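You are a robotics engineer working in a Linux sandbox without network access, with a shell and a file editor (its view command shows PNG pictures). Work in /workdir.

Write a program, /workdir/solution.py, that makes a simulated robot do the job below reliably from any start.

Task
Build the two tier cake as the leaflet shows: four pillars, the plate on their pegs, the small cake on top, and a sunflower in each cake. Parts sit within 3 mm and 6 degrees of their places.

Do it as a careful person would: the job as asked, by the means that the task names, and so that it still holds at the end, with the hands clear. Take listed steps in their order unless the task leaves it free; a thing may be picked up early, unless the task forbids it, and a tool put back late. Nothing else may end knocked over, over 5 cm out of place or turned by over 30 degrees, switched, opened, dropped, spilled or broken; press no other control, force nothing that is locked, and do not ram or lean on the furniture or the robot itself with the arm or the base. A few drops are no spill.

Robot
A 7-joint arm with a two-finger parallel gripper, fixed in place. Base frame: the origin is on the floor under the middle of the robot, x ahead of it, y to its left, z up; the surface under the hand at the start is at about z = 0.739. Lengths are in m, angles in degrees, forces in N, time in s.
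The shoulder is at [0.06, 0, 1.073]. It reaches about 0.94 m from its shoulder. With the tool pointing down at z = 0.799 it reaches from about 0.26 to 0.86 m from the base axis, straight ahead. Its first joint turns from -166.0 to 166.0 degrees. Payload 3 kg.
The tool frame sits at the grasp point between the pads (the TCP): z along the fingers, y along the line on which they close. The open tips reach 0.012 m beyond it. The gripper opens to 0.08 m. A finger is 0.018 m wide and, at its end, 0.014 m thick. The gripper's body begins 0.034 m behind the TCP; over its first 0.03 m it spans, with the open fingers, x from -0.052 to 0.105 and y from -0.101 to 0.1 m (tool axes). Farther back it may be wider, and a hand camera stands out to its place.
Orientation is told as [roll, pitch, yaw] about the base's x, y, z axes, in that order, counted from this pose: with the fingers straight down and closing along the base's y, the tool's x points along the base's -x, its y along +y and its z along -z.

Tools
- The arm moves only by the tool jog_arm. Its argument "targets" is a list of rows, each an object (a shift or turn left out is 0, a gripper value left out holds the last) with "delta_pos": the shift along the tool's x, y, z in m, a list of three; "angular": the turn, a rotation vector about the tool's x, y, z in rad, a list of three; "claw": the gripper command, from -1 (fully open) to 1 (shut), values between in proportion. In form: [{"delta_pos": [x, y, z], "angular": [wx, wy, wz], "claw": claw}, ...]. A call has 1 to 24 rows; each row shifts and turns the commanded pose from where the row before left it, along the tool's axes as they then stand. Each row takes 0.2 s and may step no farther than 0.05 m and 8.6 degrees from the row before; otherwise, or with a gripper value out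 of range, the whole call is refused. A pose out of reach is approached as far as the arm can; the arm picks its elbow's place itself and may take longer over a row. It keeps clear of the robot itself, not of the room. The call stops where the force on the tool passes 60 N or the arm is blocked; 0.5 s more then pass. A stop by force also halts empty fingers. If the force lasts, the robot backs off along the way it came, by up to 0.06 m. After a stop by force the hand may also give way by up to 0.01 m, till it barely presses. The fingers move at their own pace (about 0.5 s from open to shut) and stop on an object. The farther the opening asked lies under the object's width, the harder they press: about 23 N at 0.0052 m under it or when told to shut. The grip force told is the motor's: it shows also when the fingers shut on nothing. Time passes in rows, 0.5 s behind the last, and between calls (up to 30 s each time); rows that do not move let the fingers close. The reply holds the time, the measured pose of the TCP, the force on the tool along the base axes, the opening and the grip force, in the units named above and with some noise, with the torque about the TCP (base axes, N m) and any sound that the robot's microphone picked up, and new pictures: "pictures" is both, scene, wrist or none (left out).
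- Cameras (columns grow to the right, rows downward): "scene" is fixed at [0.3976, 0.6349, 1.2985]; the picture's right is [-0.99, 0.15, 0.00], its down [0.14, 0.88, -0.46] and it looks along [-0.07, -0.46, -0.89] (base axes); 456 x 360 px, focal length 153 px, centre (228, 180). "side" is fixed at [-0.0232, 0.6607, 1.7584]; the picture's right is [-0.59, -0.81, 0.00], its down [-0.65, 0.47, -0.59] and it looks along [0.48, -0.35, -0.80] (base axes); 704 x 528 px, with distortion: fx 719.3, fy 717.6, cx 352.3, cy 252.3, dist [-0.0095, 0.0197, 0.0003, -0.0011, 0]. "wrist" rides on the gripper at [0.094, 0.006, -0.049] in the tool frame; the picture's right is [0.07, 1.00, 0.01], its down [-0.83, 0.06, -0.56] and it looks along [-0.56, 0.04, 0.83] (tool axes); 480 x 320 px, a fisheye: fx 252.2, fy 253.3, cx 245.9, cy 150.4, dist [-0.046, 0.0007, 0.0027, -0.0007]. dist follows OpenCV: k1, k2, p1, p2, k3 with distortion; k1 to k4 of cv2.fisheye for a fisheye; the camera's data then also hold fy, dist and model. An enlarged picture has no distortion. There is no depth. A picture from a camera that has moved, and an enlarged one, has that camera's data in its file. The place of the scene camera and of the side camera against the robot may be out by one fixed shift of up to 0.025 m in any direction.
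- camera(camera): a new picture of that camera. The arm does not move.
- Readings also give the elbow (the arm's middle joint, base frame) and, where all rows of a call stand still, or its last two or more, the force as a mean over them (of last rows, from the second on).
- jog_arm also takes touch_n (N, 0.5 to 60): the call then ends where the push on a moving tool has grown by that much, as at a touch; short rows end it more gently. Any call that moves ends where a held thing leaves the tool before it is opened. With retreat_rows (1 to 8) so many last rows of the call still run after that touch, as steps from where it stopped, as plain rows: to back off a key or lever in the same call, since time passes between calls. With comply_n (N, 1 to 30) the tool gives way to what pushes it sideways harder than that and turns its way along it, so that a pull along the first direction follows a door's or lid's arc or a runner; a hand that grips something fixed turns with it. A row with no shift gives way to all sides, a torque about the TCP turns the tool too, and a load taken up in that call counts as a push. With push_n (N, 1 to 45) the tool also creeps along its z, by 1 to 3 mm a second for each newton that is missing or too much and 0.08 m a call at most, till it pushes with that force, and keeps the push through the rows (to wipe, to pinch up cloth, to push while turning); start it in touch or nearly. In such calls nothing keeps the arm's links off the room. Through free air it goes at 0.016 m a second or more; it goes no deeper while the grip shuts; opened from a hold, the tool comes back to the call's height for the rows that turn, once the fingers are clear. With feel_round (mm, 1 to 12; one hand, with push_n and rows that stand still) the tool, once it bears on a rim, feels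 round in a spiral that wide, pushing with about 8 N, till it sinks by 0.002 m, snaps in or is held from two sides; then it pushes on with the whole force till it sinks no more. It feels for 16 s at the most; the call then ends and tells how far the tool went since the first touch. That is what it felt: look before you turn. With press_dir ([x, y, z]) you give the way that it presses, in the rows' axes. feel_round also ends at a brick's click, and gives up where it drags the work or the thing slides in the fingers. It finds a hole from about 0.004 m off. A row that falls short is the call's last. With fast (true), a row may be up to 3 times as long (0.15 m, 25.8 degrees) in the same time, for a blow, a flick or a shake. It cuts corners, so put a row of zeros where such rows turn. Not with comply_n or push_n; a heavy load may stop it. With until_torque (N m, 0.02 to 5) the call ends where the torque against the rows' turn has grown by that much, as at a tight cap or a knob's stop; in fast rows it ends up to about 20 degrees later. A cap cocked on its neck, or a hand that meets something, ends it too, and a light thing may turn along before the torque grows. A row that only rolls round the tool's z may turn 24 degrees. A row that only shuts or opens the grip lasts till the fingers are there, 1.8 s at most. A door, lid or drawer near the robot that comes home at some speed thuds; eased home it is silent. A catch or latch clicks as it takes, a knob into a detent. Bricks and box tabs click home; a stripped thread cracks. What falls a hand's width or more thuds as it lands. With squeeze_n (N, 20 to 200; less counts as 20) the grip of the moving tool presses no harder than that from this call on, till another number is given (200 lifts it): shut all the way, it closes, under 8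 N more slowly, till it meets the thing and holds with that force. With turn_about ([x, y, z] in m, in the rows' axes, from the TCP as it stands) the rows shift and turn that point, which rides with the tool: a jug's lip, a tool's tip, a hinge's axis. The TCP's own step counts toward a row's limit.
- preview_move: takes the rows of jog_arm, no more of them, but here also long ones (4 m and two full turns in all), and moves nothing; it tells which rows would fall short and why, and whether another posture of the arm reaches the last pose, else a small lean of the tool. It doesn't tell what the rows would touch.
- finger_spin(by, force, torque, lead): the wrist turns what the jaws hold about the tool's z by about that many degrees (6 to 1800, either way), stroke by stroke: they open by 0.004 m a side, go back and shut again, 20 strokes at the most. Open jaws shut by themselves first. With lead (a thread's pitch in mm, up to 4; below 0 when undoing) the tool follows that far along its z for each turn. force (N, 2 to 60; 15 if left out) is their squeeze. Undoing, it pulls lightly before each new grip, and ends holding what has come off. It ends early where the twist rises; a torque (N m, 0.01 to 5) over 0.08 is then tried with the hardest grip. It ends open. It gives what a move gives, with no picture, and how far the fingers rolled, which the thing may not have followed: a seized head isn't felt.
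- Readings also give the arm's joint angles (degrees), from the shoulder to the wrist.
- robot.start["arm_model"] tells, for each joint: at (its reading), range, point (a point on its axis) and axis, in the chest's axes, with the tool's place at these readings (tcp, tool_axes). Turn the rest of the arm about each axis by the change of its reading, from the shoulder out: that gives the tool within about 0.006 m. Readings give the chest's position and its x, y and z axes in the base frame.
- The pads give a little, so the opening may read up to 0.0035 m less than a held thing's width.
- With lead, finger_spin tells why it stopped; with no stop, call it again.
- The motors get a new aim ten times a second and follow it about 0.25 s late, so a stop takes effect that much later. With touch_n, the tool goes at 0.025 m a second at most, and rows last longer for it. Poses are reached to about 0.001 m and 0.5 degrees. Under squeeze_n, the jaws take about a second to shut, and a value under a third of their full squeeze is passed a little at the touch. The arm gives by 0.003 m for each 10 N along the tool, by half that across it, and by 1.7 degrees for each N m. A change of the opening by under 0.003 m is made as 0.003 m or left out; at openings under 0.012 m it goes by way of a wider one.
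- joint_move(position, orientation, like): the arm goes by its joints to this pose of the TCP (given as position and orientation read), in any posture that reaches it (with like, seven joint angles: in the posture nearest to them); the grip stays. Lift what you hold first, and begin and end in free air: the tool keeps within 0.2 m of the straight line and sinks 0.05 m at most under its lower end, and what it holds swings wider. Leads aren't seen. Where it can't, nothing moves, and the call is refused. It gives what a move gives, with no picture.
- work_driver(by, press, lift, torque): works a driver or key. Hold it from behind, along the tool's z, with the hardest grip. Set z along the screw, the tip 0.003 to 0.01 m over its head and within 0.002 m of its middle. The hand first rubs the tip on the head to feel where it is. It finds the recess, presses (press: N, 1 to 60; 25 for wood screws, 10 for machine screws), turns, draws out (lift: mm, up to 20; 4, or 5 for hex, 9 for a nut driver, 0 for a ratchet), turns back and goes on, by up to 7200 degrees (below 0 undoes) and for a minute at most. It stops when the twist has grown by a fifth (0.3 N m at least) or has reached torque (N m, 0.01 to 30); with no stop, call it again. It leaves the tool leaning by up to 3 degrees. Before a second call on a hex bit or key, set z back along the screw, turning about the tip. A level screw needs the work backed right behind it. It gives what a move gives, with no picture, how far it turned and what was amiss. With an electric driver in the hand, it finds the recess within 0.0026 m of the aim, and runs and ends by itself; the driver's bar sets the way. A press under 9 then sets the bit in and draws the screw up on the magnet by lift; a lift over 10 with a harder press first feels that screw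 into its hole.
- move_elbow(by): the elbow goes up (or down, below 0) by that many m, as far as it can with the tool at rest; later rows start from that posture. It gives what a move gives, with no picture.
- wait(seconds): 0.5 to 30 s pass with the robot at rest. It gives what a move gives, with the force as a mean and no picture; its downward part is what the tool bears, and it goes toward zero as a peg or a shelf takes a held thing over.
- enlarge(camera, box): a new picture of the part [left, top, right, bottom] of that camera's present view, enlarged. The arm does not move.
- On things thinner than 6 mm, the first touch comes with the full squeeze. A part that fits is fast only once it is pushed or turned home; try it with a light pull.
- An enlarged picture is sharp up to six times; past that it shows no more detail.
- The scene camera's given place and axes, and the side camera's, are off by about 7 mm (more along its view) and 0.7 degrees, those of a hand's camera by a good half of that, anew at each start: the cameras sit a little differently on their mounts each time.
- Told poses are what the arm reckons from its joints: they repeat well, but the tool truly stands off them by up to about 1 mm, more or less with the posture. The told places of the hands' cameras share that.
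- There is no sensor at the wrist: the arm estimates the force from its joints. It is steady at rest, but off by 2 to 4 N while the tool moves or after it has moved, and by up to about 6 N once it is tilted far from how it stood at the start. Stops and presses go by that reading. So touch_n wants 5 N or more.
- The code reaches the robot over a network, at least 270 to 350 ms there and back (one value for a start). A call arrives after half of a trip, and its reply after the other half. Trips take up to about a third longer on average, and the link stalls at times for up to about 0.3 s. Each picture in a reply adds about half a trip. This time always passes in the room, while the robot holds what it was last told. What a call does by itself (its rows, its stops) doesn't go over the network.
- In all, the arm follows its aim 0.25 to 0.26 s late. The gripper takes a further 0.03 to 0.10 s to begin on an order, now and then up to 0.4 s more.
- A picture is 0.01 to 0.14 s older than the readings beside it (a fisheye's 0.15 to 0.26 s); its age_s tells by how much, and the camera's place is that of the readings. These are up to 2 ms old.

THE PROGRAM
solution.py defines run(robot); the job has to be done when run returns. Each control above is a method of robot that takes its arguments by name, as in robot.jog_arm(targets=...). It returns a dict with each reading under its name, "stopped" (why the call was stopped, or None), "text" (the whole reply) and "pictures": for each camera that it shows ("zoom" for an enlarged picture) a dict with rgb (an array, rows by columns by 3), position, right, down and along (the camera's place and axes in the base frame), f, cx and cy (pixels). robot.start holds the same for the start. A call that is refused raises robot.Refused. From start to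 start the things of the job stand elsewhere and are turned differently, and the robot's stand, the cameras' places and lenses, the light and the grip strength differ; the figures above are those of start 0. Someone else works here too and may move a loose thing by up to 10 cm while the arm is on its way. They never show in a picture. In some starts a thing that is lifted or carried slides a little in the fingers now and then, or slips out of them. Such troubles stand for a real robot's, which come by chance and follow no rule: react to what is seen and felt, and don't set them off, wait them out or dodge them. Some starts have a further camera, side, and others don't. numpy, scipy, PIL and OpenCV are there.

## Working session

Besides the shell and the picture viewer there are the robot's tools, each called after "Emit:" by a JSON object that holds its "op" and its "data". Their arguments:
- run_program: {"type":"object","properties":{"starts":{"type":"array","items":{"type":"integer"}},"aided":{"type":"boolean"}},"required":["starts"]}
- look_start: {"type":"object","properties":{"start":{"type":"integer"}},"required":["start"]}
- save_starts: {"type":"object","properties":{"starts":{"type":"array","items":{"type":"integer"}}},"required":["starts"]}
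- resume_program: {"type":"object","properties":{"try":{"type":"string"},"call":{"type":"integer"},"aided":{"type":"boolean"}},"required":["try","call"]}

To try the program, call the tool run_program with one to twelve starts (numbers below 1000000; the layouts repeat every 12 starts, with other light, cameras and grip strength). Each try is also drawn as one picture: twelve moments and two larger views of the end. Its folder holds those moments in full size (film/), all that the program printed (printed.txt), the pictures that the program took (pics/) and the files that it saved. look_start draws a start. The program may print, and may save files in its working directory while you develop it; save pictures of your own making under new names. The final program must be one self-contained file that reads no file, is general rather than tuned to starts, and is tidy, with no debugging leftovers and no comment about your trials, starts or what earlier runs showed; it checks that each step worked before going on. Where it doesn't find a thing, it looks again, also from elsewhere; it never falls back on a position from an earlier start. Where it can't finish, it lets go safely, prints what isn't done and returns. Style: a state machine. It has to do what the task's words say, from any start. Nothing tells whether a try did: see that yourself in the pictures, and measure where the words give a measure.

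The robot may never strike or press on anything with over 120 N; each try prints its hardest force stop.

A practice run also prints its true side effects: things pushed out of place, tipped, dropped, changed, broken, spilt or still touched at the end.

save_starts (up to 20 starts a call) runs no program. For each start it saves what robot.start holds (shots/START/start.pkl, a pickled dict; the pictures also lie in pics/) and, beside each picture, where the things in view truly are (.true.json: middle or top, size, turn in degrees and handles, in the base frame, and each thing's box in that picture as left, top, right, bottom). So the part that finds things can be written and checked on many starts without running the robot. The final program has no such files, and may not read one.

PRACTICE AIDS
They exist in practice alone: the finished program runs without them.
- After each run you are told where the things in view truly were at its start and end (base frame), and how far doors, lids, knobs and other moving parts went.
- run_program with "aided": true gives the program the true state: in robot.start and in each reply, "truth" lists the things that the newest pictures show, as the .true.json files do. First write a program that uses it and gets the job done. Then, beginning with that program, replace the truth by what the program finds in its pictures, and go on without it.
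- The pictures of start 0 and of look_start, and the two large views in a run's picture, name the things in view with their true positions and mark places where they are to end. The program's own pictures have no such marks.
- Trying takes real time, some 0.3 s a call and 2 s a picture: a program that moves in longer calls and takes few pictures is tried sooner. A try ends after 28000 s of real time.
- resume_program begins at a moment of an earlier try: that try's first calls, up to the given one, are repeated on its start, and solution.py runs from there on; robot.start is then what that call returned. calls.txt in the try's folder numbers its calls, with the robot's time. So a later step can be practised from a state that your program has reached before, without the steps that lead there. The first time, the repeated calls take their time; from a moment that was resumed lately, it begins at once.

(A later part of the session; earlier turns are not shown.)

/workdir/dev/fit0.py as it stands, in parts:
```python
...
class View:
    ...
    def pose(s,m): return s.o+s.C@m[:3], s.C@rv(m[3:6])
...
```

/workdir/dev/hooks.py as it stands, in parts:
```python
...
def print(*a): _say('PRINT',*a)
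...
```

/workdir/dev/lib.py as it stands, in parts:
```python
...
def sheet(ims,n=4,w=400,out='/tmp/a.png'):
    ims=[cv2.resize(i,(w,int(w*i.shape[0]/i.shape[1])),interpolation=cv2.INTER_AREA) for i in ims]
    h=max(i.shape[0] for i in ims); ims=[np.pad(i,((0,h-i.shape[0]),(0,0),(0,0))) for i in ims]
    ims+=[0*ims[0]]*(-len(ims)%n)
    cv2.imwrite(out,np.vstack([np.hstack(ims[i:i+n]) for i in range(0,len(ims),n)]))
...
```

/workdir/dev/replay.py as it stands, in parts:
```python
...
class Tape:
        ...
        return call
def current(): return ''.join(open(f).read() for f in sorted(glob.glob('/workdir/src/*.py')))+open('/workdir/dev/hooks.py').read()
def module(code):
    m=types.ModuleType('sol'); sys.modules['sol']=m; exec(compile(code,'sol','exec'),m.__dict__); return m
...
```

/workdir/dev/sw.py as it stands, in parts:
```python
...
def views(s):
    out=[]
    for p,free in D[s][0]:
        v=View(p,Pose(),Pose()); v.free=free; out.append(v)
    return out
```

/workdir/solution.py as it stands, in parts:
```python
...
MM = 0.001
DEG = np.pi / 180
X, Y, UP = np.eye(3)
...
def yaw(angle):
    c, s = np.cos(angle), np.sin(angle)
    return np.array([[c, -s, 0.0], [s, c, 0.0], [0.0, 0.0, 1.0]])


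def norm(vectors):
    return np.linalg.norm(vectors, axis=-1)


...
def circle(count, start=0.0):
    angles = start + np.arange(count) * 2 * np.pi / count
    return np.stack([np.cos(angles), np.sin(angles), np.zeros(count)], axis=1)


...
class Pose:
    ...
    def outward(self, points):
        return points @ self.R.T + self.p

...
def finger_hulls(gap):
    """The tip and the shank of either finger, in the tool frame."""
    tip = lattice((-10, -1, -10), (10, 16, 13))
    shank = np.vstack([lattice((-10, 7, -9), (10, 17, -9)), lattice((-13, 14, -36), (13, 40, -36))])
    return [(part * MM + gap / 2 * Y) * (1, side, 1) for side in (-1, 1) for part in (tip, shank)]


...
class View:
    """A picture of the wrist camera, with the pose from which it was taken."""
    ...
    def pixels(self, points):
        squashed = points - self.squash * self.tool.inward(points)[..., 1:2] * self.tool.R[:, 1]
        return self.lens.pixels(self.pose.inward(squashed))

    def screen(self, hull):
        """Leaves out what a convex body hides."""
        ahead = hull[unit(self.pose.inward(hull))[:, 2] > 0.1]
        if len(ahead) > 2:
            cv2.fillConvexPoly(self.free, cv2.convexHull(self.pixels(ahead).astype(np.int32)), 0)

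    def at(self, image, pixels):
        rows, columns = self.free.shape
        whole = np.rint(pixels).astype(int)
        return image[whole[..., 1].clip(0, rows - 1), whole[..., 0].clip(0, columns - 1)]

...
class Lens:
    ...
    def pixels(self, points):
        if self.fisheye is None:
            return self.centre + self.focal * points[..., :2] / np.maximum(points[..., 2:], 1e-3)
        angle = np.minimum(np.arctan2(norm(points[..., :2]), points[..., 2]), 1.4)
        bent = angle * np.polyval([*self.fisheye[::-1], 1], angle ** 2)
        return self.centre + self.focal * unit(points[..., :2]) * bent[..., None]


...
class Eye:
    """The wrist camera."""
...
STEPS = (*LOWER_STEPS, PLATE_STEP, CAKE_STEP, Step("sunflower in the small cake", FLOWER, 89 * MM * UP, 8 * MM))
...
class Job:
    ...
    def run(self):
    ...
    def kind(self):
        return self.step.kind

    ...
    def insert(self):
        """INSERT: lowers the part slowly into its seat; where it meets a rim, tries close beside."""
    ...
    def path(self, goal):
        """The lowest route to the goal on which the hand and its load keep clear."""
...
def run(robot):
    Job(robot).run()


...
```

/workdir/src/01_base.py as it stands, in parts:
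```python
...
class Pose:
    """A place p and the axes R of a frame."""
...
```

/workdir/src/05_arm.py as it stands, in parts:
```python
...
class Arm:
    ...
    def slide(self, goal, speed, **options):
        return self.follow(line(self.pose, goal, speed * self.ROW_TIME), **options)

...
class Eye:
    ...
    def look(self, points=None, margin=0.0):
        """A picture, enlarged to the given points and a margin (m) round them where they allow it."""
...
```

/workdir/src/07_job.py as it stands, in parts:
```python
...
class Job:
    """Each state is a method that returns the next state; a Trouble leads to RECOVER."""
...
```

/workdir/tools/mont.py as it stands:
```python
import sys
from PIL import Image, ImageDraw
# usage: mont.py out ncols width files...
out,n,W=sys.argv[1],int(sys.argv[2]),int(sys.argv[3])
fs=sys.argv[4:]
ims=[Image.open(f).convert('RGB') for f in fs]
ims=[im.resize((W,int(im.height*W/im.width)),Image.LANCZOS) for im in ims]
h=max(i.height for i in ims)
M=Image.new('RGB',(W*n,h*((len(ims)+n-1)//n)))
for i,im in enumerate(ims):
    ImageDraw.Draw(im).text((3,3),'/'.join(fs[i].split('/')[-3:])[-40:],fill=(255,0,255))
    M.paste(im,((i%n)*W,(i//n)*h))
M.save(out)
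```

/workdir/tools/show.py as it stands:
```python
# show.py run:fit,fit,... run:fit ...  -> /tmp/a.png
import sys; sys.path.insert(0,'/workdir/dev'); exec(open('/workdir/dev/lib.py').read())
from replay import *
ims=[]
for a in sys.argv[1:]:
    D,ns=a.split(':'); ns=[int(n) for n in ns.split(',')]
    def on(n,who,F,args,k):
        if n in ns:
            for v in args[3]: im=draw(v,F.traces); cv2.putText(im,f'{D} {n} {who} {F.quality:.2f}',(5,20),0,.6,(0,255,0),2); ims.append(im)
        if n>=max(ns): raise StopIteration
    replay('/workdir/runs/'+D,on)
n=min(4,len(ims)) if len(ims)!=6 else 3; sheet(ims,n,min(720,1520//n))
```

```bash
cd /workdir && python tools/show.py 032_start69:101,116 032_start71:104 ; for a in "64 STATE.pick.sunflower.in.the.small PRINT.carry" "67 STATE.find.sunflower.in.the.small PRINT.pick"; do set -- $a; tools/lg 032_start$1 $2 $3 | cut -c1-150; done
```

```text
 674.7 STATE pick sunflower in the small cake call 405
 677.6 #407 3 [-0.029 0.6935 1.0426] [0.2 0.0 97.3] F [1.0 -0.2 -1.1] gap 0.0454 0.0
 682.9 #408 22 [0.0861 0.8132 0.8573] [0.1 21.8 -134.9] F [0.7 -1.4 0.9] gap 0.0454 0.1 |0.0454 0.1
 684.2 fit123 pick q 0.99 p [ 95.28 821.65 732.58] tilt [-0.17 -0.11] hd 29.9 17.1:0.94/80 40.25:0.96/132 38.85:0.96/132 moved [0.06 0.51 0. ]
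 690.4 #411 24 t9 [0.0948 0.822 0.7877] [0.4 22.2 -134.8] F [0.9 -0.2 0.0] gap 0.0454 0.0
 692.2 #412 3 [0.095 0.8222 0.7879] [0.4 22.3 -134.9] F [1.5 0.1 0.7] gap 0.026 6.7 LEFT r3 |0.0287 1.4 |0.0284 2.8
 696.3 #415 3 [0.0948 0.8219 0.7877] [0.4 22.2 -134.8] F [0.9 -0.5 0.9] gap 0.032 0.4
 696.3 true sunflower pick [0.093 0.821 0.756] yaw 96.0 tilt 21 [0.712 0.801]
 697.9 #416 3 [0.0948 0.822 0.7879] [0.4 22.3 -134.9] F [1.0 0.2 0.2] gap 0.0275 8.1 |0.0274 8.2 |0.0274 8.5
 703.2 #419 9 [0.095 0.8226 0.838] [0.4 22.2 -134.9] F [0.5 -0.2 -0.6] gap 0.0274 8.1
 703.2 true sunflower pick [0.093 0.821 0.807] yaw 95.0 tilt 20 [0.763 0.85]
 703.2 STATE carry sunflower in the small cake call 419 |0.0274 7.6
 704.6 PRINT carry: the sunflower is not in the hand as it was
 817.6 STATE pick sunflower in the small cake call 487
 821.7 #489 3 [0.1497 0.6927 1.0408] [0.1 -0.2 82.7] F [1.2 -1.3 -1.0] gap 0.0456 0.1
 825.2 #490 13 [-0.004 0.7732 0.8358] [-25.0 10.3 124.1] F [0.1 0.0 0.2] gap 0.0456 0.1 |0.0456 0.1
 826.5 fit150 pick q 0.97 p [ 61.13 770.14 733.83] tilt [-20.09 -42.61] hd -0.6 17.1:0.94/84 40.25:0.92/132 38.85:0.96/132 moved [-0.38 -0.07 0.03]
 832.6 #493 24 t9 [0.0236 0.7868 0.7727] [-25.3 10.4 124.3] F [0.4 -0.2 0.2] gap 0.0456 0.1
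 834.3 #494 4 [0.0233 0.7879 0.7732] [-25.3 10.4 124.3] F [0.0 0.1 0.2] gap 0.0456 0.1
 836.2 #495 3 [0.0242 0.7879 0.7725] [-25.9 10.3 124.2] F [0.6 -0.5 0.9] gap 0.0243 29.1 LEFT r3 |0.0291 5.6 |0.0291 5.9
 841.5 #498 9 [0.0239 0.7877 0.8222] [-25.8 10.3 124.2] F [1.1 -1.5 -0.6] gap 0.0291 5.5
 841.5 true sunflower pick [0.045 0.779 0.8] yaw 65.0 tilt 48 [0.754 0.847]
 841.5 STATE carry sunflower in the small cake call 498 |0.0291 5.8
 842.8 held [27.04 1.21 49.47] axis [-27.49 0.21] tcp in part [ 1.26 0.72 57.71] err 0.41 fit157 sq 0.136 q 0.45 20/21
 849.6 #502 24 [0.2026 0.665 1.0431] [-17.9 -8.0 104.3] F [1.2 -0.4 -0.6] gap 0.0291 5.0
 849.6 true sunflower pick [0.214 0.656 1.015] yaw 45.0 tilt 28 [0.972 1.058]
 854.0 #503 18 [0.3443 0.4608 1.0434] [0.1 -28.6 71.8] F [1.7 -0.3 0.5] gap 0.0291 5.9
 854.0 true sunflower pick [0.345 0.461 1.012] yaw 18.0 tilt 1 [0.985 1.039] |0.0291 5.9
 855.3 fit158 locate_cake q 0.80 p [341.99 461.44 825.39] tilt [0. 0.] hd 71.7 78.4:0.80/45 4.25:0.00/0 3.9:0.00/0 moved [ 0.07 0.22 -0. ] |0.0291 6.0
 857.1 held [26.82 1.26 49.47] axis [-27.28 0.13] tcp in part [ 1.22 0.72 57.6 ] err 0.40 fit165 sq 0.136 q 0.49 6/7
 857.1 STATE insert sunflower in the small cake call 507
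 860.0 #508 7 [0.3435 0.4605 0.9877] [0.2 -28.6 70.3] F [2.0 -0.3 0.4] gap 0.0291 5.7
 860.0 true sunflower pick [0.344 0.461 0.956] yaw 16.0 tilt 1 [0.929 0.983] |0.0291 5.8
 861.4 held [26.61 1.03 49.51] axis [-27.06 0.1 ] tcp in part [ 0.99 0.6 57.54] err 0.38 fit172 sq 0.136 q 0.52 6/7
 863.9 #511 5 t9 [0.3427 0.4607 0.9789] [0.2 -28.5 69.8] F [2.2 -0.8 1.6] gap 0.0291 6.2
 863.9 true sunflower pick [0.343 0.461 0.947] yaw 16.0 tilt 1 [0.921 0.974]
 865.5 #512 4 [0.3427 0.4607 0.9779] [0.2 -28.5 69.7] F [2.4 -0.6 2.2] gap 0.0291 6.3
 868.2 #513 9 t7 [0.3427 0.4615 0.9696] [0.1 -28.1 69.3] F [0.3 -2.0 0.3] gap 0.0291 5.9
 868.2 true sunflower pick [0.343 0.462 0.938] yaw 15.0 tilt 1 [0.912 0.964] |0.0291 5.8
 869.5 held [26.66 -0.78 49.7 ] axis [-26.98 0.82] tcp in part [-0.02 0.11 57.74] err 0.38 fit173 sq 0.076 q 0.52 0/7
 869.5 STATE release sunflower in the small cake call 515
 871.8 #516 3 [0.3427 0.4616 0.9696] [0.0 -28.1 69.3] F [1.1 -1.9 0.4] gap 0.0451 0.1 |0.0451 0.1
 875.8 #518 9 [0.3375 0.4455 1.037] [0.0 -28.1 69.3] F [0.8 -1.1 -0.4] gap 0.0451 0.1
 875.8 STATE verify sunflower in the small cake call 518
 878.4 #519 9 [0.3914 0.4272 1.0823] [0.1 0.3 52.5] F [0.0 -0.7 -1.2] gap 0.0451 0.0 |0.0451 0.1
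 882.3 #522 6 [0.2894 0.4899 1.0822] [-0.3 0.0 64.5] F [0.2 -1.4 -0.5] gap 0.0451 0.1 |0.0451 0.0
 883.6 fit180 verify q 0.99 p [342.15 460.94 913.08] tilt [-0.25 0.08] hd -49.9 17.1:0.97/170 40.25:0.98/264 38.85:0.98/264 moved [ 0.23 -0.28 0.74]
 883.6 fit181 locate_cake q 0.44 p [342.14 461.08 825.39] tilt [-0. -0.] hd 73.6 78.4:0.71/456 4.25:0.06/272 3.9:0.06/66 moved [ 0.22 -0.14 0. ]
 883.6 PRINT done: sunflower in the small cake
 883.6 STATE finish None call 524
 886.7 #525 8 [0.214 0.3251 1.1518] [0.1 -0.1 65.0] F [1.0 0.3 -1.0] gap 0.0451 0.0
 886.7 PRINT the cake is built

 662.5 STATE find sunflower in the small cake call 405
 666.0 #406 10 [0.7281 -0.2114 1.0484] [0.2 0.4 -17.9] F [-0.1 0.6 2.7] gap 0.0614 0.1
 667.4 #407 join 0 [0.7279 -0.2117 1.0488] [0.2 0.4 -17.9] F [-0.4 -0.2 1.8] gap 0.0614 0.1 |0.0614 0.0
 671.7 #410 9 [0.7595 0.0264 1.0485] [-0.1 0.1 2.0] F [-0.3 1.5 2.8] gap 0.0614 0.0 |0.0614 0.0
 673.0 fit121 inspect q 0.99 p [ 942.81 -121.11 738.1 ] tilt [ 0.04 -0.15] hd -0.0 17.1:0.97/168 40.7:0.98/250 moved [ 0.81 -1.11 1.48]
 673.0 fit122 inspect q 0.99 p [ 942.97 -121.16 737.62] tilt [0.02 0.17] hd 16.7 17.1:0.97/169 40.25:0.98/264 38.85:0.98/264 moved [ 0.17 -0.05 -0.48]
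 673.0 STATE pick sunflower in the small cake call 412
 675.8 #414 3 [0.7595 0.0262 1.0484] [-0.1 0.1 2.4] F [-0.5 1.5 3.2] gap 0.0474 0.2
 681.4 #415 24 [0.9 -0.0958 0.8845] [-15.5 36.3 142.9] F [-1.1 1.7 2.4] gap 0.0474 0.0
 683.2 #416 5 [0.9157 -0.1154 0.8622] [-0.4 43.8 166.2] F [-1.7 0.9 4.6] gap 0.0474 0.1 |0.0474 0.1
 684.5 fit123 pick q 0.99 p [ 942.53 -120.58 737.62] tilt [0.16 0.2 ] hd 16.7 17.1:0.93/66 40.25:0.96/132 38.85:0.96/132 moved [-0.45 0.58 0. ]
 690.5 #419 24 t9 [0.9413 -0.1217 0.7982] [0.1 44.0 166.6] F [-0.1 1.4 3.2] gap 0.0474 0.0
 690.5 true sunflower pick [1.022 -0.133 0.759] yaw 30.0 tilt 47 [0.699 0.818]
 692.1 #420 4 [0.9412 -0.1198 0.7969] [0.1 44.0 166.6] F [-0.9 1.7 3.9] gap 0.0474 0.1
 693.5 #421 3 [0.9411 -0.1197 0.796] [0.1 44.0 166.6] F [-1.3 2.9 3.5] gap 0.0304 0.0 |0.0304 0.1 |0.0304 0.1
 697.5 #424 3 [0.9411 -0.1197 0.796] [0.1 44.0 166.6] F [-1.3 2.8 3.4] gap 0.0333 0.1
 699.1 #425 3 [0.9411 -0.1197 0.796] [0.1 44.0 166.6] F [-1.3 2.8 3.5] gap 0.0284 0.0 |0.0284 0.0 |0.0284 0.0
 703.0 #428 3 [0.9411 -0.1197 0.796] [0.1 44.0 166.6] F [-1.3 2.8 3.5] gap 0.0315 0.2
 704.6 #429 3 [0.9411 -0.1197 0.796] [0.1 44.0 166.6] F [-1.3 2.9 3.4] gap 0.0253 0.2 |0.0253 0.0 |0.0253 0.0 |0.0253 0.1 |0.0253 0.0
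 709.7 PRINT pick: the fingers did not meet the sunflower
 787.2 STATE find sunflower in the small cake call 484
 801.5 #485 8 [0.7262 -0.2164 1.0487] [0.0 0.0 -17.9] F [-0.1 0.7 1.2] gap 0.0474 0.1 |0.0474 0.0
 805.8 #488 9 [0.7599 0.0213 1.0468] [-0.4 0.0 1.5] F [0.4 -0.1 0.0] gap 0.0474 0.0 |0.0474 0.0
 807.1 fit128 inspect q 0.98 p [1041.74 -132. 738.23] tilt [ 2.85 -44.67] hd -1.3 17.1:0.96/160 40.7:0.97/250 moved [57.74 0. 1.61]
 807.1 fit129 inspect q 0.97 p [1043.4 -131.37 739.05] tilt [ 3.83 -46.91] hd 22.5 17.1:0.96/160 40.25:0.92/264 38.85:0.98/264 moved [1.66 0.63 0.83]
 807.1 STATE pick sunflower in the small cake call 490
 807.1 PRINT pick: the sunflower is out of reach
 880.4 STATE find sunflower in the small cake call 539
 894.0 #540 8 [0.7271 -0.2162 1.0484] [-0.1 -0.2 -18.4] F [-1.3 1.8 1.9] gap 0.0474 0.1 |0.0474 0.1
 898.4 #543 9 [0.7584 0.0211 1.0489] [0.1 0.1 1.9] F [0.9 -0.4 1.4] gap 0.0474 0.1 |0.0474 0.1
 899.6 fit134 inspect q 0.98 p [1042.03 -132.13 737.74] tilt [ 2.7 -44.9] hd -1.2 17.1:0.96/160 40.7:0.98/250 moved [61.03 -0.13 1.13]
 899.6 fit135 inspect q 0.97 p [1043.56 -131.45 738.45] tilt [ 3.73 -46.88] hd 22.5 17.1:0.96/160 40.25:0.92/264 38.85:0.98/264 moved [1.54 0.69 0.7 ]
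 899.6 STATE pick sunflower in the small cake call 545
 899.6 PRINT pick: the sunflower is out of reach
 973.8 STATE find sunflower in the small cake call 594
 987.0 #595 8 [0.7259 -0.2138 1.0496] [0.5 0.0 -17.7] F [-1.9 -1.1 0.0] gap 0.0474 0.1 |0.0474 0.0
 991.3 #598 9 [0.7605 0.0224 1.0478] [-0.2 0.0 2.0] F [-0.7 0.2 1.5] gap 0.0474 0.1 |0.0474 0.1
 992.6 fit140 inspect q 0.98 p [1041.58 -132.19 737.3 ] tilt [ 2.46 -44.01] hd -0.9 17.1:0.96/160 40.7:0.97/250 moved [24.58 2.81 14.68]
 992.6 fit141 inspect q 0.97 p [1043.19 -131.37 738.79] tilt [ 3.82 -46.91] hd 22.5 17.1:0.96/160 40.25:0.92/264 38.85:0.98/264 moved [1.61 0.82 1.48]
 992.6 STATE pick sunflower in the small cake call 600
 992.6 PRINT pick: the sunflower is out of reach
1069.0 STATE find sunflower in the small cake call 650
1082.3 #651 8 [0.7247 -0.217 1.0479] [-0.1 0.3 -18.0] F [-0.9 1.0 3.6] gap 0.0474 0.1 |0.0474 0.0
1086.6 #654 9 [0.7591 0.0184 1.048] [-0.2 -0.1 1.5] F [-1.7 -1.7 0.3] gap 0.0474 0.1 |0.0474 0.0
1087.9 fit146 inspect q 0.98 p [1041.67 -131.96 737.98] tilt [ 2.88 -44.65] hd -1.1 17.1:0.96/160 40.7:0.98/250 moved [57.67 3.04 1.37]
1087.9 fit147 inspect q 0.97 p [1043.37 -131.39 738.79] tilt [ 3.82 -46.92] hd 22.5 17.1:0.96/160 40.25:0.93/264 38.85:0.98/264 moved [1.7 0.57 0.81]
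1087.9 STATE pick sunflower in the small cake call 656
1087.9 PRINT pick: the sunflower is out of reach
1162.6 STATE find sunflower in the small cake call 705
1176.1 #706 8 [0.7263 -0.2164 1.0471] [-0.3 0.1 -18.3] F [-0.9 0.1 0.9] gap 0.0474 0.0 |0.0474 0.1
1180.5 #709 9 [0.7585 0.0215 1.0494] [0.2 -0.1 2.0] F [-0.1 1.3 1.5] gap 0.0474 0.1 |0.0474 0.1
1181.7 fit152 inspect q 0.98 p [1042.05 -131.99 737.49] tilt [ 2.72 -44.67] hd -1.2 17.1:0.96/160 40.7:0.97/250 moved [58.05 0.01 0.87]
1181.7 fit153 inspect q 0.97 p [1043.67 -131.26 738.34] tilt [ 3.9 -46.91] hd 22.5 17.1:0.97/160 40.25:0.92/264 38.85:0.98/264 moved [1.63 0.72 0.85]
1181.7 STATE pick sunflower in the small cake call 711
1181.7 PRINT pick: the sunflower is out of reach
1254.8 STATE find sunflower in the small cake call 759
1268.1 #760 8 [0.7248 -0.216 1.0486] [0.1 -0.3 -18.0] F [-0.3 0.3 2.4] gap 0.0474 0.2 |0.0474 0.0
1272.4 #763 9 [0.7593 0.021 1.0482] [-0.4 0.1 1.5] F [-0.9 1.4 1.5] gap 0.0474 0.1 |0.0474 0.0
1273.7 fit158 inspect q 0.98 p [1041.48 -132.21 738.45] tilt [ 2.77 -44.66] hd -1.3 17.1:0.96/160 40.7:0.97/250 moved [60.48 -0.21 1.83]
1273.7 fit159 inspect q 0.97 p [1043.32 -131.59 739.14] tilt [ 3.84 -46.92] hd 22.5 17.1:0.96/160 40.25:0.92/264 38.85:0.98/264 moved [1.83 0.62 0.7 ]
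1273.7 STATE pick sunflower in the small cake call 765
1273.7 PRINT pick: the sunflower is out of reach
1357.5 STATE find sunflower in the small cake call 818
1370.8 #819 8 [0.7286 -0.2129 1.048] [0.0 -0.2 -18.2] F [-1.6 -0.9 1.5] gap 0.0474 0.0 |0.0474 0.0
1375.1 #822 9 [0.7591 0.0243 1.0473] [-0.3 0.1 2.0] F [-0.4 -0.2 1.4] gap 0.0474 0.1 |0.0474 0.1
1376.4 fit164 inspect q 0.98 p [1041.83 -132.25 737.1 ] tilt [ 2.55 -44.26] hd -1.2 17.1:0.96/160 40.7:0.98/250 moved [24.83 -0.25 14.48]
1376.4 fit165 inspect q 0.97 p [1043.38 -131.49 738.34] tilt [ 3.76 -46.89] hd 22.5 17.1:0.96/160 40.25:0.92/264 38.85:0.98/264 moved [1.54 0.75 1.24]
1376.4 STATE pick sunflower in the small cake call 824
1376.4 PRINT pick: the sunflower is out of reach
1458.7 STATE find sunflower in the small cake call 876
1471.4 #877 8 [0.7262 -0.2158 1.0477] [-0.1 0.2 -17.9] F [-2.4 0.0 2.2] gap 0.0474 0.0 |0.0474 0.0
1475.8 #880 9 [0.7587 0.0208 1.0483] [0.0 0.1 1.7] F [-0.7 0.4 2.9] gap 0.0474 0.0 |0.0474 0.0
1477.0 fit170 inspect q 0.98 p [1041.54 -132.21 737.8 ] tilt [ 2.72 -44.61] hd -1.2 17.1:0.96/160 40.7:0.97/250 moved [57.54 -0.21 1.18]
1477.0 fit171 inspect q 0.97 p [1043.25 -131.5 738.58] tilt [ 3.87 -46.86] hd 22.5 17.1:0.96/160 40.25:0.92/264 38.85:0.98/264 moved [1.71 0.72 0.78]
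1477.0 STATE pick sunflower in the small cake call 882
1477.0 PRINT pick: the sunflower is out of reach
```

View /tmp/a.png

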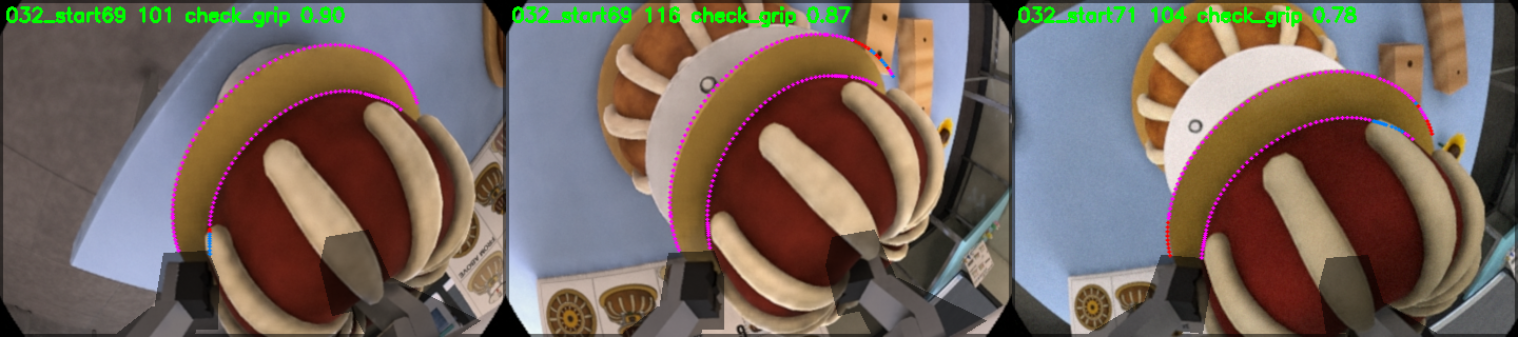

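```bash
cd /workdir && sed -i 's|sed -n "/${2:-CAL}/,/${3:-ZZZ}/p"|sed -n "/${2:-CAL}/,\\${p;/${3:-ZZZ}/q}"|' tools/lg && python - <<'P'
import re
for s in range(60,72):
    L=open(f'runs/032_start{s}/log.txt').read(); S=float(re.search(r' S (\S+)',L).group(1)); o=''
    for m in re.finditer(r'STATE pick sunfl.*?STATE (carry|recover)',L,re.S):
        g=[(float(a)*1e3,float(b)) for a,b in re.findall(r'gap (\S+) (\S+)',m.group(0)) if float(a)<.04]
        o+=' | '+' '.join('%.1f/%.0f'%(a-34.2*S,b) for a,b in (g[:1]+g[2:3]+g[-1:]))+' n%d'%len(g)
    print(s,o)
P
tools/lg 032_start65 "STATE carry sunf" "PRINT carry" | cut -c1-120; grep -E "true sunf" runs/032_start65/log.txt | awk '$1>178 && $1<430' | cut -c1-110 | head -8;  grep -E "fit[0-9]+ (find_large|locate|inspect|pick)" runs/032_start65/log.txt | awk '$1>178 && $1<330' | sed -E 's/ +/ /g' | cut -c1-90; grep -E "true white cake|held|check_grip|TOUCH|changed" runs/032_start65/log.txt | awk '$1>625 && $1<700' | sed -E 's/ +/ /g'| cut -c1-150
```

```text
60  | -9.0/18 -4.4/3 -4.4/3 n4 | -7.5/3 -4.4/4 -4.4/3 n4
61  | -5.1/6 -5.1/6 -5.1/6 n4
62  | -9.5/20 -4.8/3 -4.8/3 n4 | -4.8/3 -5.0/3 -5.0/3 n4
63  | -4.9/5 -5.1/5 -5.1/5 n4 | -5.1/0 -4.2/5 -4.2/5 n4
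64  | -4.7/7 -4.8/6 -4.8/7 n4 | -7.4/7 -5.0/3 -6.0/8 n8 | -9.1/29 -4.3/6 -4.3/6 n4
65  | -4.3/4 -4.3/5 -4.3/5 n4 | -4.5/6 -4.5/6 -4.5/6 n4 | -8.5/21 -4.5/6 -4.5/5 n4
66  | -4.1/5 -4.4/4 -4.4/4 n4 | -4.0/6 -4.3/4 -4.3/4 n4
67  | -4.0/6 -3.8/5 -3.8/6 n4 | -5.4/0 -5.4/0 -10.5/0 n13 |  n0 |  n0 |  n0 |  n0 |  n0 |  n0 |  n0
68  | -4.3/6 -4.5/6 -4.5/6 n4 | -4.5/7 -4.5/6 -4.5/6 n4
69  | -4.9/3 -4.1/4 -4.1/4 n4
70  | -4.5/6 -4.5/6 -4.5/6 n4 | -4.3/5 -4.3/5 -4.3/5 n4
71  | -3.7/4 -4.3/3 -4.3/3 n4 | -3.4/4 -4.1/3 -4.1/3 n4

 165.0 STATE carry sunflower in the large cake call 97 |0.0297 4.6
 166.3 held [ 0.02 -0.04 54.4 ] axis [ 0.34 -0.1 ] tcp in part [ 0.05 0.36 54.66] err 0.15 fit7 sq 0.090 q 0.93 1/7
 173.0 #101 24 [0.5802 0.2776 0.9285] [-0.2 0.0 32.7] F [-0.4 0.8 2.5] gap 0.0297 3.9
 173.0 true sunflower pick [0.581 0.278 0.899] yaw 169.0 tilt 0 [0.873 0.925]
 175.3 #102 9 [0.5622 0.163 0.9285] [0.2 0.1 22.6] F [-0.7 1.3 1.4] gap 0.0284 0.0 LEFT r8
 175.3 true sunflower pick [0.559 0.152 0.85] yaw 163.0 tilt 52 [0.802 0.899] |0.0284 0.1
 176.6 true sunflower pick [0.561 0.165 0.841] yaw 166.0 tilt 56 [0.793 0.889] |0.0284 0.1
 177.9 PRINT carry: the arm was stopped: LEFT r8
 305.4     true sunflower pick [0.561, 0.165, 0.891] yaw 166.0 tilt 56 [0.843, 0.94]
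 313.4     true sunflower pick [0.607, 0.164, 0.898] yaw 116.0 tilt 8 [0.865, 0.932]
 315.2     true sunflower pick [0.612, 0.162, 0.9] yaw 111.0 tilt 2 [0.873, 0.927]
 321.1     true sunflower pick [0.562, 0.162, 0.9] yaw 106.0 tilt 2 [0.872, 0.927]
 322.3     true sunflower pick [0.561, 0.161, 0.825] yaw 104.0 tilt 0 [0.799, 0.851]
 251.1 fit13 find_large_cake q 0.28 p [509.9 161.96 832.53] tilt [0. 0.] hd -0.0 11.6:0.28
 251.1 fit14 locate_cake q 0.19 p [508.13 161.68 832.53] tilt [0. 0.] hd 27.4 11.6:0.26/57
 254.8 fit15 find_large_cake q 0.39 p [600.77 145.4 832.53] tilt [-0. 0.] hd 0.0 11.6:0.39
 254.8 fit16 locate_cake q 0.31 p [603.24 148.8 832.53] tilt [ 0. -0.] hd 94.1 11.6:0.21/4
 274.1 fit17 inspect q 0.33 p [536.45 167.92 859.55] tilt [-2.44 17.5 ] hd 0.2 17.1:0.10/1
 274.1 fit18 inspect q 0.15 p [537.51 168.36 858.6 ] tilt [-2.56 20.24] hd 8.3 17.1:0.10/1
 274.1 fit19 inspect q 0.46 p [540.92 163.8 853.28] tilt [-2.64 25.47] hd 0.4 17.1:0.16/16
 274.1 fit20 inspect q 0.14 p [543.29 162.23 852.86] tilt [-3.66 25.43] hd 5.8 17.1:0.13/1
 283.4 fit21 inspect q 0.55 p [565.23 163.34 806.63] tilt [12.87 -6.42] hd -0.4 17.1:0.58/
 283.4 fit22 inspect q 0.29 p [566.42 166.95 807.38] tilt [17.48 -8.2 ] hd 22.9 17.1:0.65/
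 283.4 fit23 inspect q 0.95 p [567.61 185.96 827.75] tilt [ 55.34 -15.2 ] hd -0.3 17.1:0.9
 283.4 fit24 inspect q 0.86 p [566.53 185.59 827.46] tilt [ 54.57 -13.98] hd 2.0 17.1:0.95
 292.4 fit25 pick q 0.82 p [566.35 185.05 827.27] tilt [ 54.27 -13.87] hd 2.0 17.1:0.86/66
 318.1 fit33 locate_cake q 0.92 p [560.2 161.21 832.53] tilt [-0. -0.] hd 52.9 11.6:0.88/3
 640.7 true white cake pillar [0.517, 0.369, 0.842] yaw -17.0 tilt 0 [0.794, 0.891]
 642.1 fit82 check_grip q 0.75 p [517.06 370.32 794.04] tilt [ 0.78 -0.53] hd 0.0 3:0.75/115 moved [ 0.02 0.66 -0.26]
 642.1 held [-0.94 -0.15 88.14] axis [0.46 0.04] tcp in part [-0.23 -0.1 88.57] err 0.20 fit82 sq 0.000 q 0.75 0/1
 648.6 true white cake pillar [0.611, 0.123, 0.924] yaw -54.0 tilt 1 [0.875, 0.973]
 652.8 fit84 check_grip q 0.49 p [614.98 125.36 876.12] tilt [ 0.98 -2.45] hd -36.9 3:0.49/111 moved [3.46 1.59 0.45]
 652.8 held [-4.58 0.98 87.67] axis [ 2.91 -0.52] tcp in part [ 0.04 -0.21 88.22] err 0.42 fit84 sq 0.000 q 0.49 0/1
 654.9 true white cake pillar [0.609, 0.123, 0.894] yaw -55.0 tilt 3 [0.844, 0.943]
 656.3 fit85 check_grip q 0.39 p [607.11 122.74 845.19] tilt [-0.82 2.17] hd -37.4 3:0.39/115 moved [-3.44 -1.7 -0.29]
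 659.8 true white cake pillar [0.609, 0.124, 0.933] yaw -55.0 tilt 3 [0.884, 0.982]
 661.1 fit86 check_grip q 0.49 p [610.63 124.7 884.87] tilt [ 0. -0.39] hd -37.4 3:0.49/110 moved [ 0.27 0.07 -0.02]
 661.1 held [-4.85 1.01 87.67] axis [ 3.12 -0.53] tcp in part [ 0.09 -0.2 88.24] err 0.40 fit85 sq 0.000 q 0.39 0/2
 666.7 true white cake pillar [0.609, 0.125, 0.924] yaw -114.0 tilt 4 [0.874, 0.973]
 671.7 fit88 check_grip q 0.78 p [607.14 126.06 874.87] tilt [1.65 1.96] hd -97.0 3:0.78/117 moved [-3.28 2.22 -0.29]
 671.7 held [-1.12 -0.24 88.18] axis [0.6 0.02] tcp in part [-0.28 0.01 88.61] err 0.18 fit88 sq 0.000 q 0.78 0/1
 675.1 fit89 check_grip q 0.82 p [609.99 123.78 845.21] tilt [0.02 0.29] hd -97.0 3:0.82/113 moved [-0.07 0.05 -0.01]
 675.1 held [-1.04 -0.26 88.19] axis [0.55 0.04] tcp in part [-0.28 0.01 88.62] err 0.17 fit89 sq 0.000 q 0.82 0/1
 677.6 true white cake pillar [0.61, 0.124, 0.884] yaw -115.0 tilt 1 [0.835, 0.932]
 683.3 true white cake pillar [0.611, 0.123, 0.859] yaw -114.0 tilt 1 [0.811, 0.908]
 686.7 true white cake pillar [0.61, 0.123, 0.849] yaw -114.0 tilt 1 [0.8, 0.898]
 688.0 fit90 check_grip q 0.66 p [609.78 122.96 800.11] tilt [-0.17 0.49] hd -97.1 3:0.66/115 moved [-1.07 -0.86 0.7 ]
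 688.0 held [-1.07 -1.63 87.48] axis [0.25 0.83] tcp in part [-0.75 -0.22 87.93] err 0.28 fit90 sq 0.000 q 0.66 0/1
```

```bash
cd /workdir && python tools/show.py 032_start65:84,85,88 032_start64:157; grep -n "" runs/032_start67/calls.txt | sed -n '416,422p' | cut -c1-110
```

```text
416:416 683.2 s jog_arm
417:417 684.5 s wait
418:418 684.8 s enlarge
419:419 690.5 s jog_arm
420:420 692.1 s jog_arm
421:421 693.5 s jog_arm
422:422 694.8 s wait
```

View /tmp/a.png

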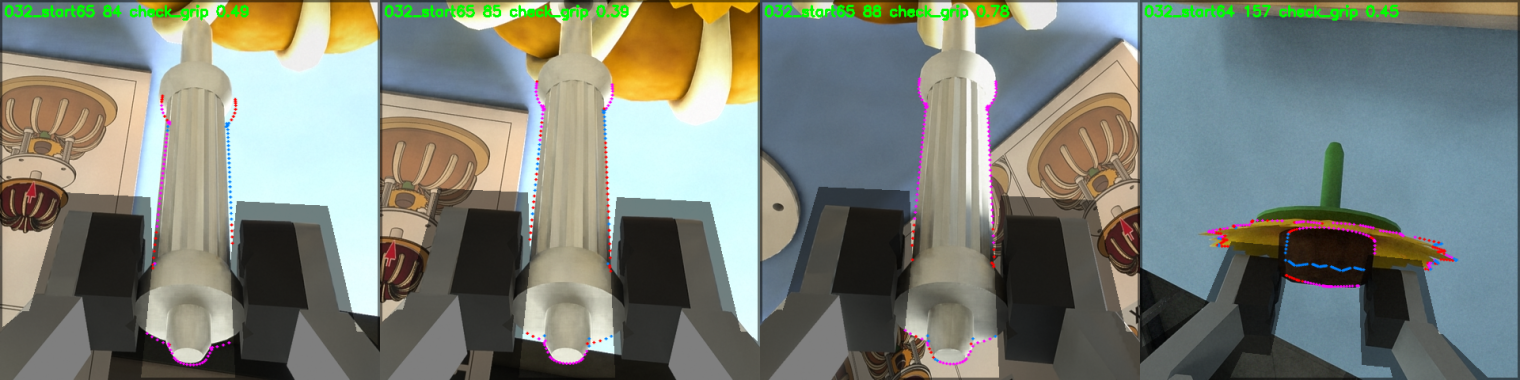

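```bash
cd /workdir && cat > dev/d9.py <<'P'
def _find(j):
    a=j.arm; start=a.pose; goal=Pose([.9413,-.1207,.7962],a.pose.R)
    for k in range(1,11):
        a.slide(Pose(start.p+(goal.p-start.p)*(1-(1-k/10)**1.6),start.R),.015,touch_n=9)
        if k>4: j.eye.look(np.array([[.943,-.121,.77]]),.05)
    raise StopIteration
Job.pick=_find
P
./mr 032_start67 412 dev/d9.py
```

```text
(no output)
```

Emit:
{"op": "resume_program", "data": {"try": "032_start67", "call": 418, "aided": true}}

```text
start 67: the program ran to its end; ended at 711 s after 24 calls; force stops 0; side effects: none; picture: runs/033_start67/film.png
truly, at the start (base frame, m): large lemon ring cake middle [0.566, -0.349, 0.788], turned -128.0 degrees; white cake pillar middle [0.647, -0.092, 0.795], turned -64.0 degrees; white cake pillar middle [0.686, -0.131, 0.795], turned 144.0 degrees; white cake pillar middle [0.725, -0.169, 0.795], turned 120.0 degrees; white cake pillar middle [0.764, -0.208, 0.795], turned 52.0 degrees; sunflower pick middle [0.812, 0.024, 0.765], turned 153.0 degrees; white separator plate middle [0.37, -0.57, 0.758], turned -139.0 degrees; red velvet top tier middle [0.23, -0.453, 0.796], turned -80.0 degrees; sunflower pick middle [0.942, -0.121, 0.765], turned 17.0 degrees; flower block middle [0.756, -0.059, 0.758], turned -138.0 degrees; pillar block middle [0.705, -0.15, 0.758], turned -135.0 degrees
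truly, at the end (base frame, m): large lemon ring cake middle [0.566, -0.349, 0.788], turned -128.0 degrees; white cake pillar middle [0.631, -0.342, 0.855], turned -70.0 degrees; white cake pillar middle [0.558, -0.284, 0.855], turned 135.0 degrees; white cake pillar middle [0.574, -0.415, 0.855], turned 37.0 degrees; white cake pillar middle [0.501, -0.358, 0.855], turned 32.0 degrees; sunflower pick middle [0.566, -0.349, 0.83], turned 107.0 degrees; white separator plate middle [0.566, -0.35, 0.919], turned -128.0 degrees; red velvet top tier middle [0.565, -0.349, 0.936], turned -31.0 degrees; sunflower pick middle [1.023, -0.133, 0.759], turned 31.0 degrees; flower block middle [0.756, -0.059, 0.758], turned -138.0 degrees; pillar block middle [0.705, -0.149, 0.758], turned -135.0 degrees
```

```bash
cd /workdir && tools/lg 033_start67 wait | cut -c1-110; python tools/mont.py /tmp/a.png 6 250 $(ls runs/033_start67/pics/*zoom.png | tail -6)
```

```text
 |0.0474 0.1
 688.2 #3 4 t9 [0.9201 -0.1161 0.8527] [-0.4 43.8 166.2] F [-0.8 1.6 3.9] gap 0.0474 0.0
 688.2 true sunflower pick [1.011 -0.131 0.759] yaw 31.0 tilt 47 [0.699 0.818]
 689.8 #4 4 t9 [0.9233 -0.1169 0.8426] [-0.4 43.8 166.2] F [0.2 1.7 2.9] gap 0.0474 0.0
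 689.8 true sunflower pick [1.023 -0.133 0.759] yaw 31.0 tilt 47 [0.699 0.818]
 691.4 #5 4 t9 [0.9268 -0.1181 0.8332] [-0.4 43.8 166.2] F [-1.3 0.8 2.8] gap 0.0474 0.0
 692.9 #6 3 t9 [0.9302 -0.1175 0.8252] [-0.4 43.8 166.2] F [-0.8 1.8 2.6] gap 0.0474 0.0
 694.3 #7 3 t9 [0.9328 -0.1188 0.8179] [-0.4 43.8 166.2] F [-1.4 2.8 3.0] gap 0.0474 0.0 |0.0474 0.0
 697.4 #10 3 t9 [0.9354 -0.12 0.8119] [-0.4 43.8 166.2] F [-0.7 1.1 2.9] gap 0.0474 0.0 |0.0474 0.2
 700.5 #13 3 t9 [0.9379 -0.1195 0.8058] [-0.4 43.8 166.2] F [-0.6 0.4 3.0] gap 0.0474 0.0 |0.0474 0.1
 703.4 #16 2 t9 [0.9396 -0.1203 0.801] [-0.3 44.1 166.3] F [0.7 0.9 3.5] gap 0.0474 0.0 |0.0474 0.1
 706.5 #19 2 t9 [0.9402 -0.1204 0.7979] [-0.3 43.6 166.3] F [-0.4 1.1 2.6] gap 0.0474 0.1 |0.0474 0.0
 709.2 #22 1 t9 [0.9416 -0.1208 0.7964] [-0.3 43.7 166.3] F [-0.9 0.6 3.0] gap 0.0474 0.1 |0.0474 0.1
```

View /tmp/a.png

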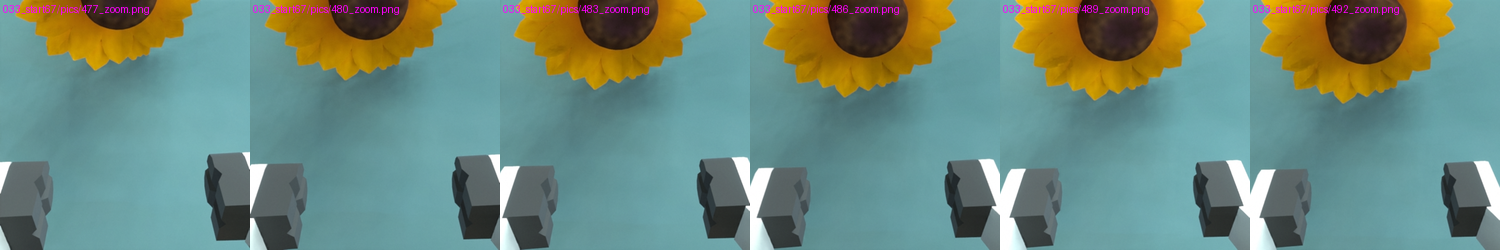

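```bash
cd /workdir && cat > dev/cache.py <<'P'
# cache.py run ... : keeps the arguments of a run's fits
import sys; sys.path.insert(0,'/workdir/dev')
from replay import *
for D in sys.argv[1:]:
    m=module(open(f'/workdir/runs/{D}/solution.py').read()); T=Tape(f'/workdir/runs/{D}'); out=[]; J=[]
    _look=m.Eye.look
    def look(s,*a,**k):
        v=_look(s,*a,**k); v.src=(T.files[T.k-1],list(T.t[T.i][2]['pictures'].values())[0],T.t[T.i][2].get('truth')); return v
    m.Eye.look=look; m._START=lambda r:(J.append(m.Job(r)),J[0])[1]
    P=lambda p:p and (p.p,p.R)
    def on(n,who,F,a,k):
        j=J[0]
        if who=='check_grip' and out and out[-1]['views'][0][0][0]==a[3][0].src[0]: return
        out.append(dict(n=n,who=who,step=m.STEPS.index(j.step),scale=a[1],guess=P(a[2][0]),found=P(F.pose),q=F.quality,gap=j.arm.gap,squeeze=j.arm.squeeze,cake=P(j.cake),t=m._CLK[0],
            built={m.STEPS.index(s):P(p) for s,p in j.built.items()},views=[(v.src,P(v.pose),P(v.tool)) for v in a[3]]))
        if j.troubles>2: raise StopIteration
    m._ONFIT.append(on); m.run(T); pickle.dump(out,open(f'/workdir/runs/{D}/fits.pkl','wb'))
P
cat > dev/fc.py <<'P'
import sys; exec(open('/workdir/dev/lib.py').read())
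NAME={'sunflower':'sunflower pick','pillar':'white cake pillar','plate':'white separator plate','small cake':'red velvet top tier'}
class Rec:
    def __init__(s,run,d):
        s.__dict__.update(d); s.run=run; s.kind=STEPS[s.step].kind
        for k in('guess','found','cake'): setattr(s,k,d[k] and Pose(*d[k]))
    def load(s):
        V=[]
        for (f,p,truth),pose,tool in s.views:
            v=View(dict(p,rgb=cv2.imread(f)[...,::-1]),Pose(),Pose()); v.pose=Pose(*pose); v.tool=Pose(*tool)
            for h in finger_hulls(s.gap): v.screen(v.tool.outward(h))
            V.append(v)
        return V
    def truth(s,pose=None):
        c=(pose or s.found).outward(UP*s.kind.height*s.scale/2)
        L=[t for t in s.views[-1][0][2] or [] if t['name']==NAME[s.kind.name]]
        if not L: return None
        t=min(L,key=lambda t:norm(c-t['centre'])); return dict(t,err=(c-t['centre'])*1e3)
def recs(pat,who,kind):
    for f in sorted(glob.glob(f'/workdir/runs/{pat}/fits.pkl')):
        for d in pickle.load(open(f,'rb')):
            if d['who']==who and STEPS[d['step']].kind.name==kind: yield Rec(f.split('/')[-2],d)
P
(python dev/cache.py 032_start6{0,1,2,3,4,5} & python dev/cache.py 032_start{66,67,68,69,70,71}; wait) 2>&1 | tail -3
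python - <<'P'
exec(open('dev/fc.py').read())
ims=[]
for r in list(recs('032_start6[026]','pick','small cake')):
    V=r.load(); t=r.truth(); P=Pose(r.found.p,yaw(t['yaw']*DEG))
    prof=np.array([(59,8),(60.5,15),(60.3,22),(57.5,33),(51,43),(44,50),(36,53.5),(28,53),(22,49),(17,42)]); s=np.r_[0,np.cumsum(norm(np.diff(prof,axis=0)))]; u=np.linspace(0,s[-1],120)
    pts=np.array([a*circle(1440)+z*UP for a,z in zip(np.interp(u,s,prof[:,0]),np.interp(u,s,prof[:,1]))])
    v=V[0]; im=v.at(v.rgb,v.pixels(P.outward(pts*MM*r.scale)))[::-1,:,::-1].astype(np.uint8).copy(); im[:,60::120]=(0,255,0); ims.append(im)
for r in list(recs('032_start6[026]','verify','small cake')):
    V=r.load(); t=r.truth(); P=Pose(r.found.p,yaw(t['yaw']*DEG))
    v=V[0]; im=v.at(v.rgb,v.pixels(P.outward(pts*MM*r.scale)))[::-1,:,::-1].astype(np.uint8).copy(); im[:,60::120]=(0,255,0); ims.append(im)
sheet(ims,1,1440)
P
```

```text
(no output)
```

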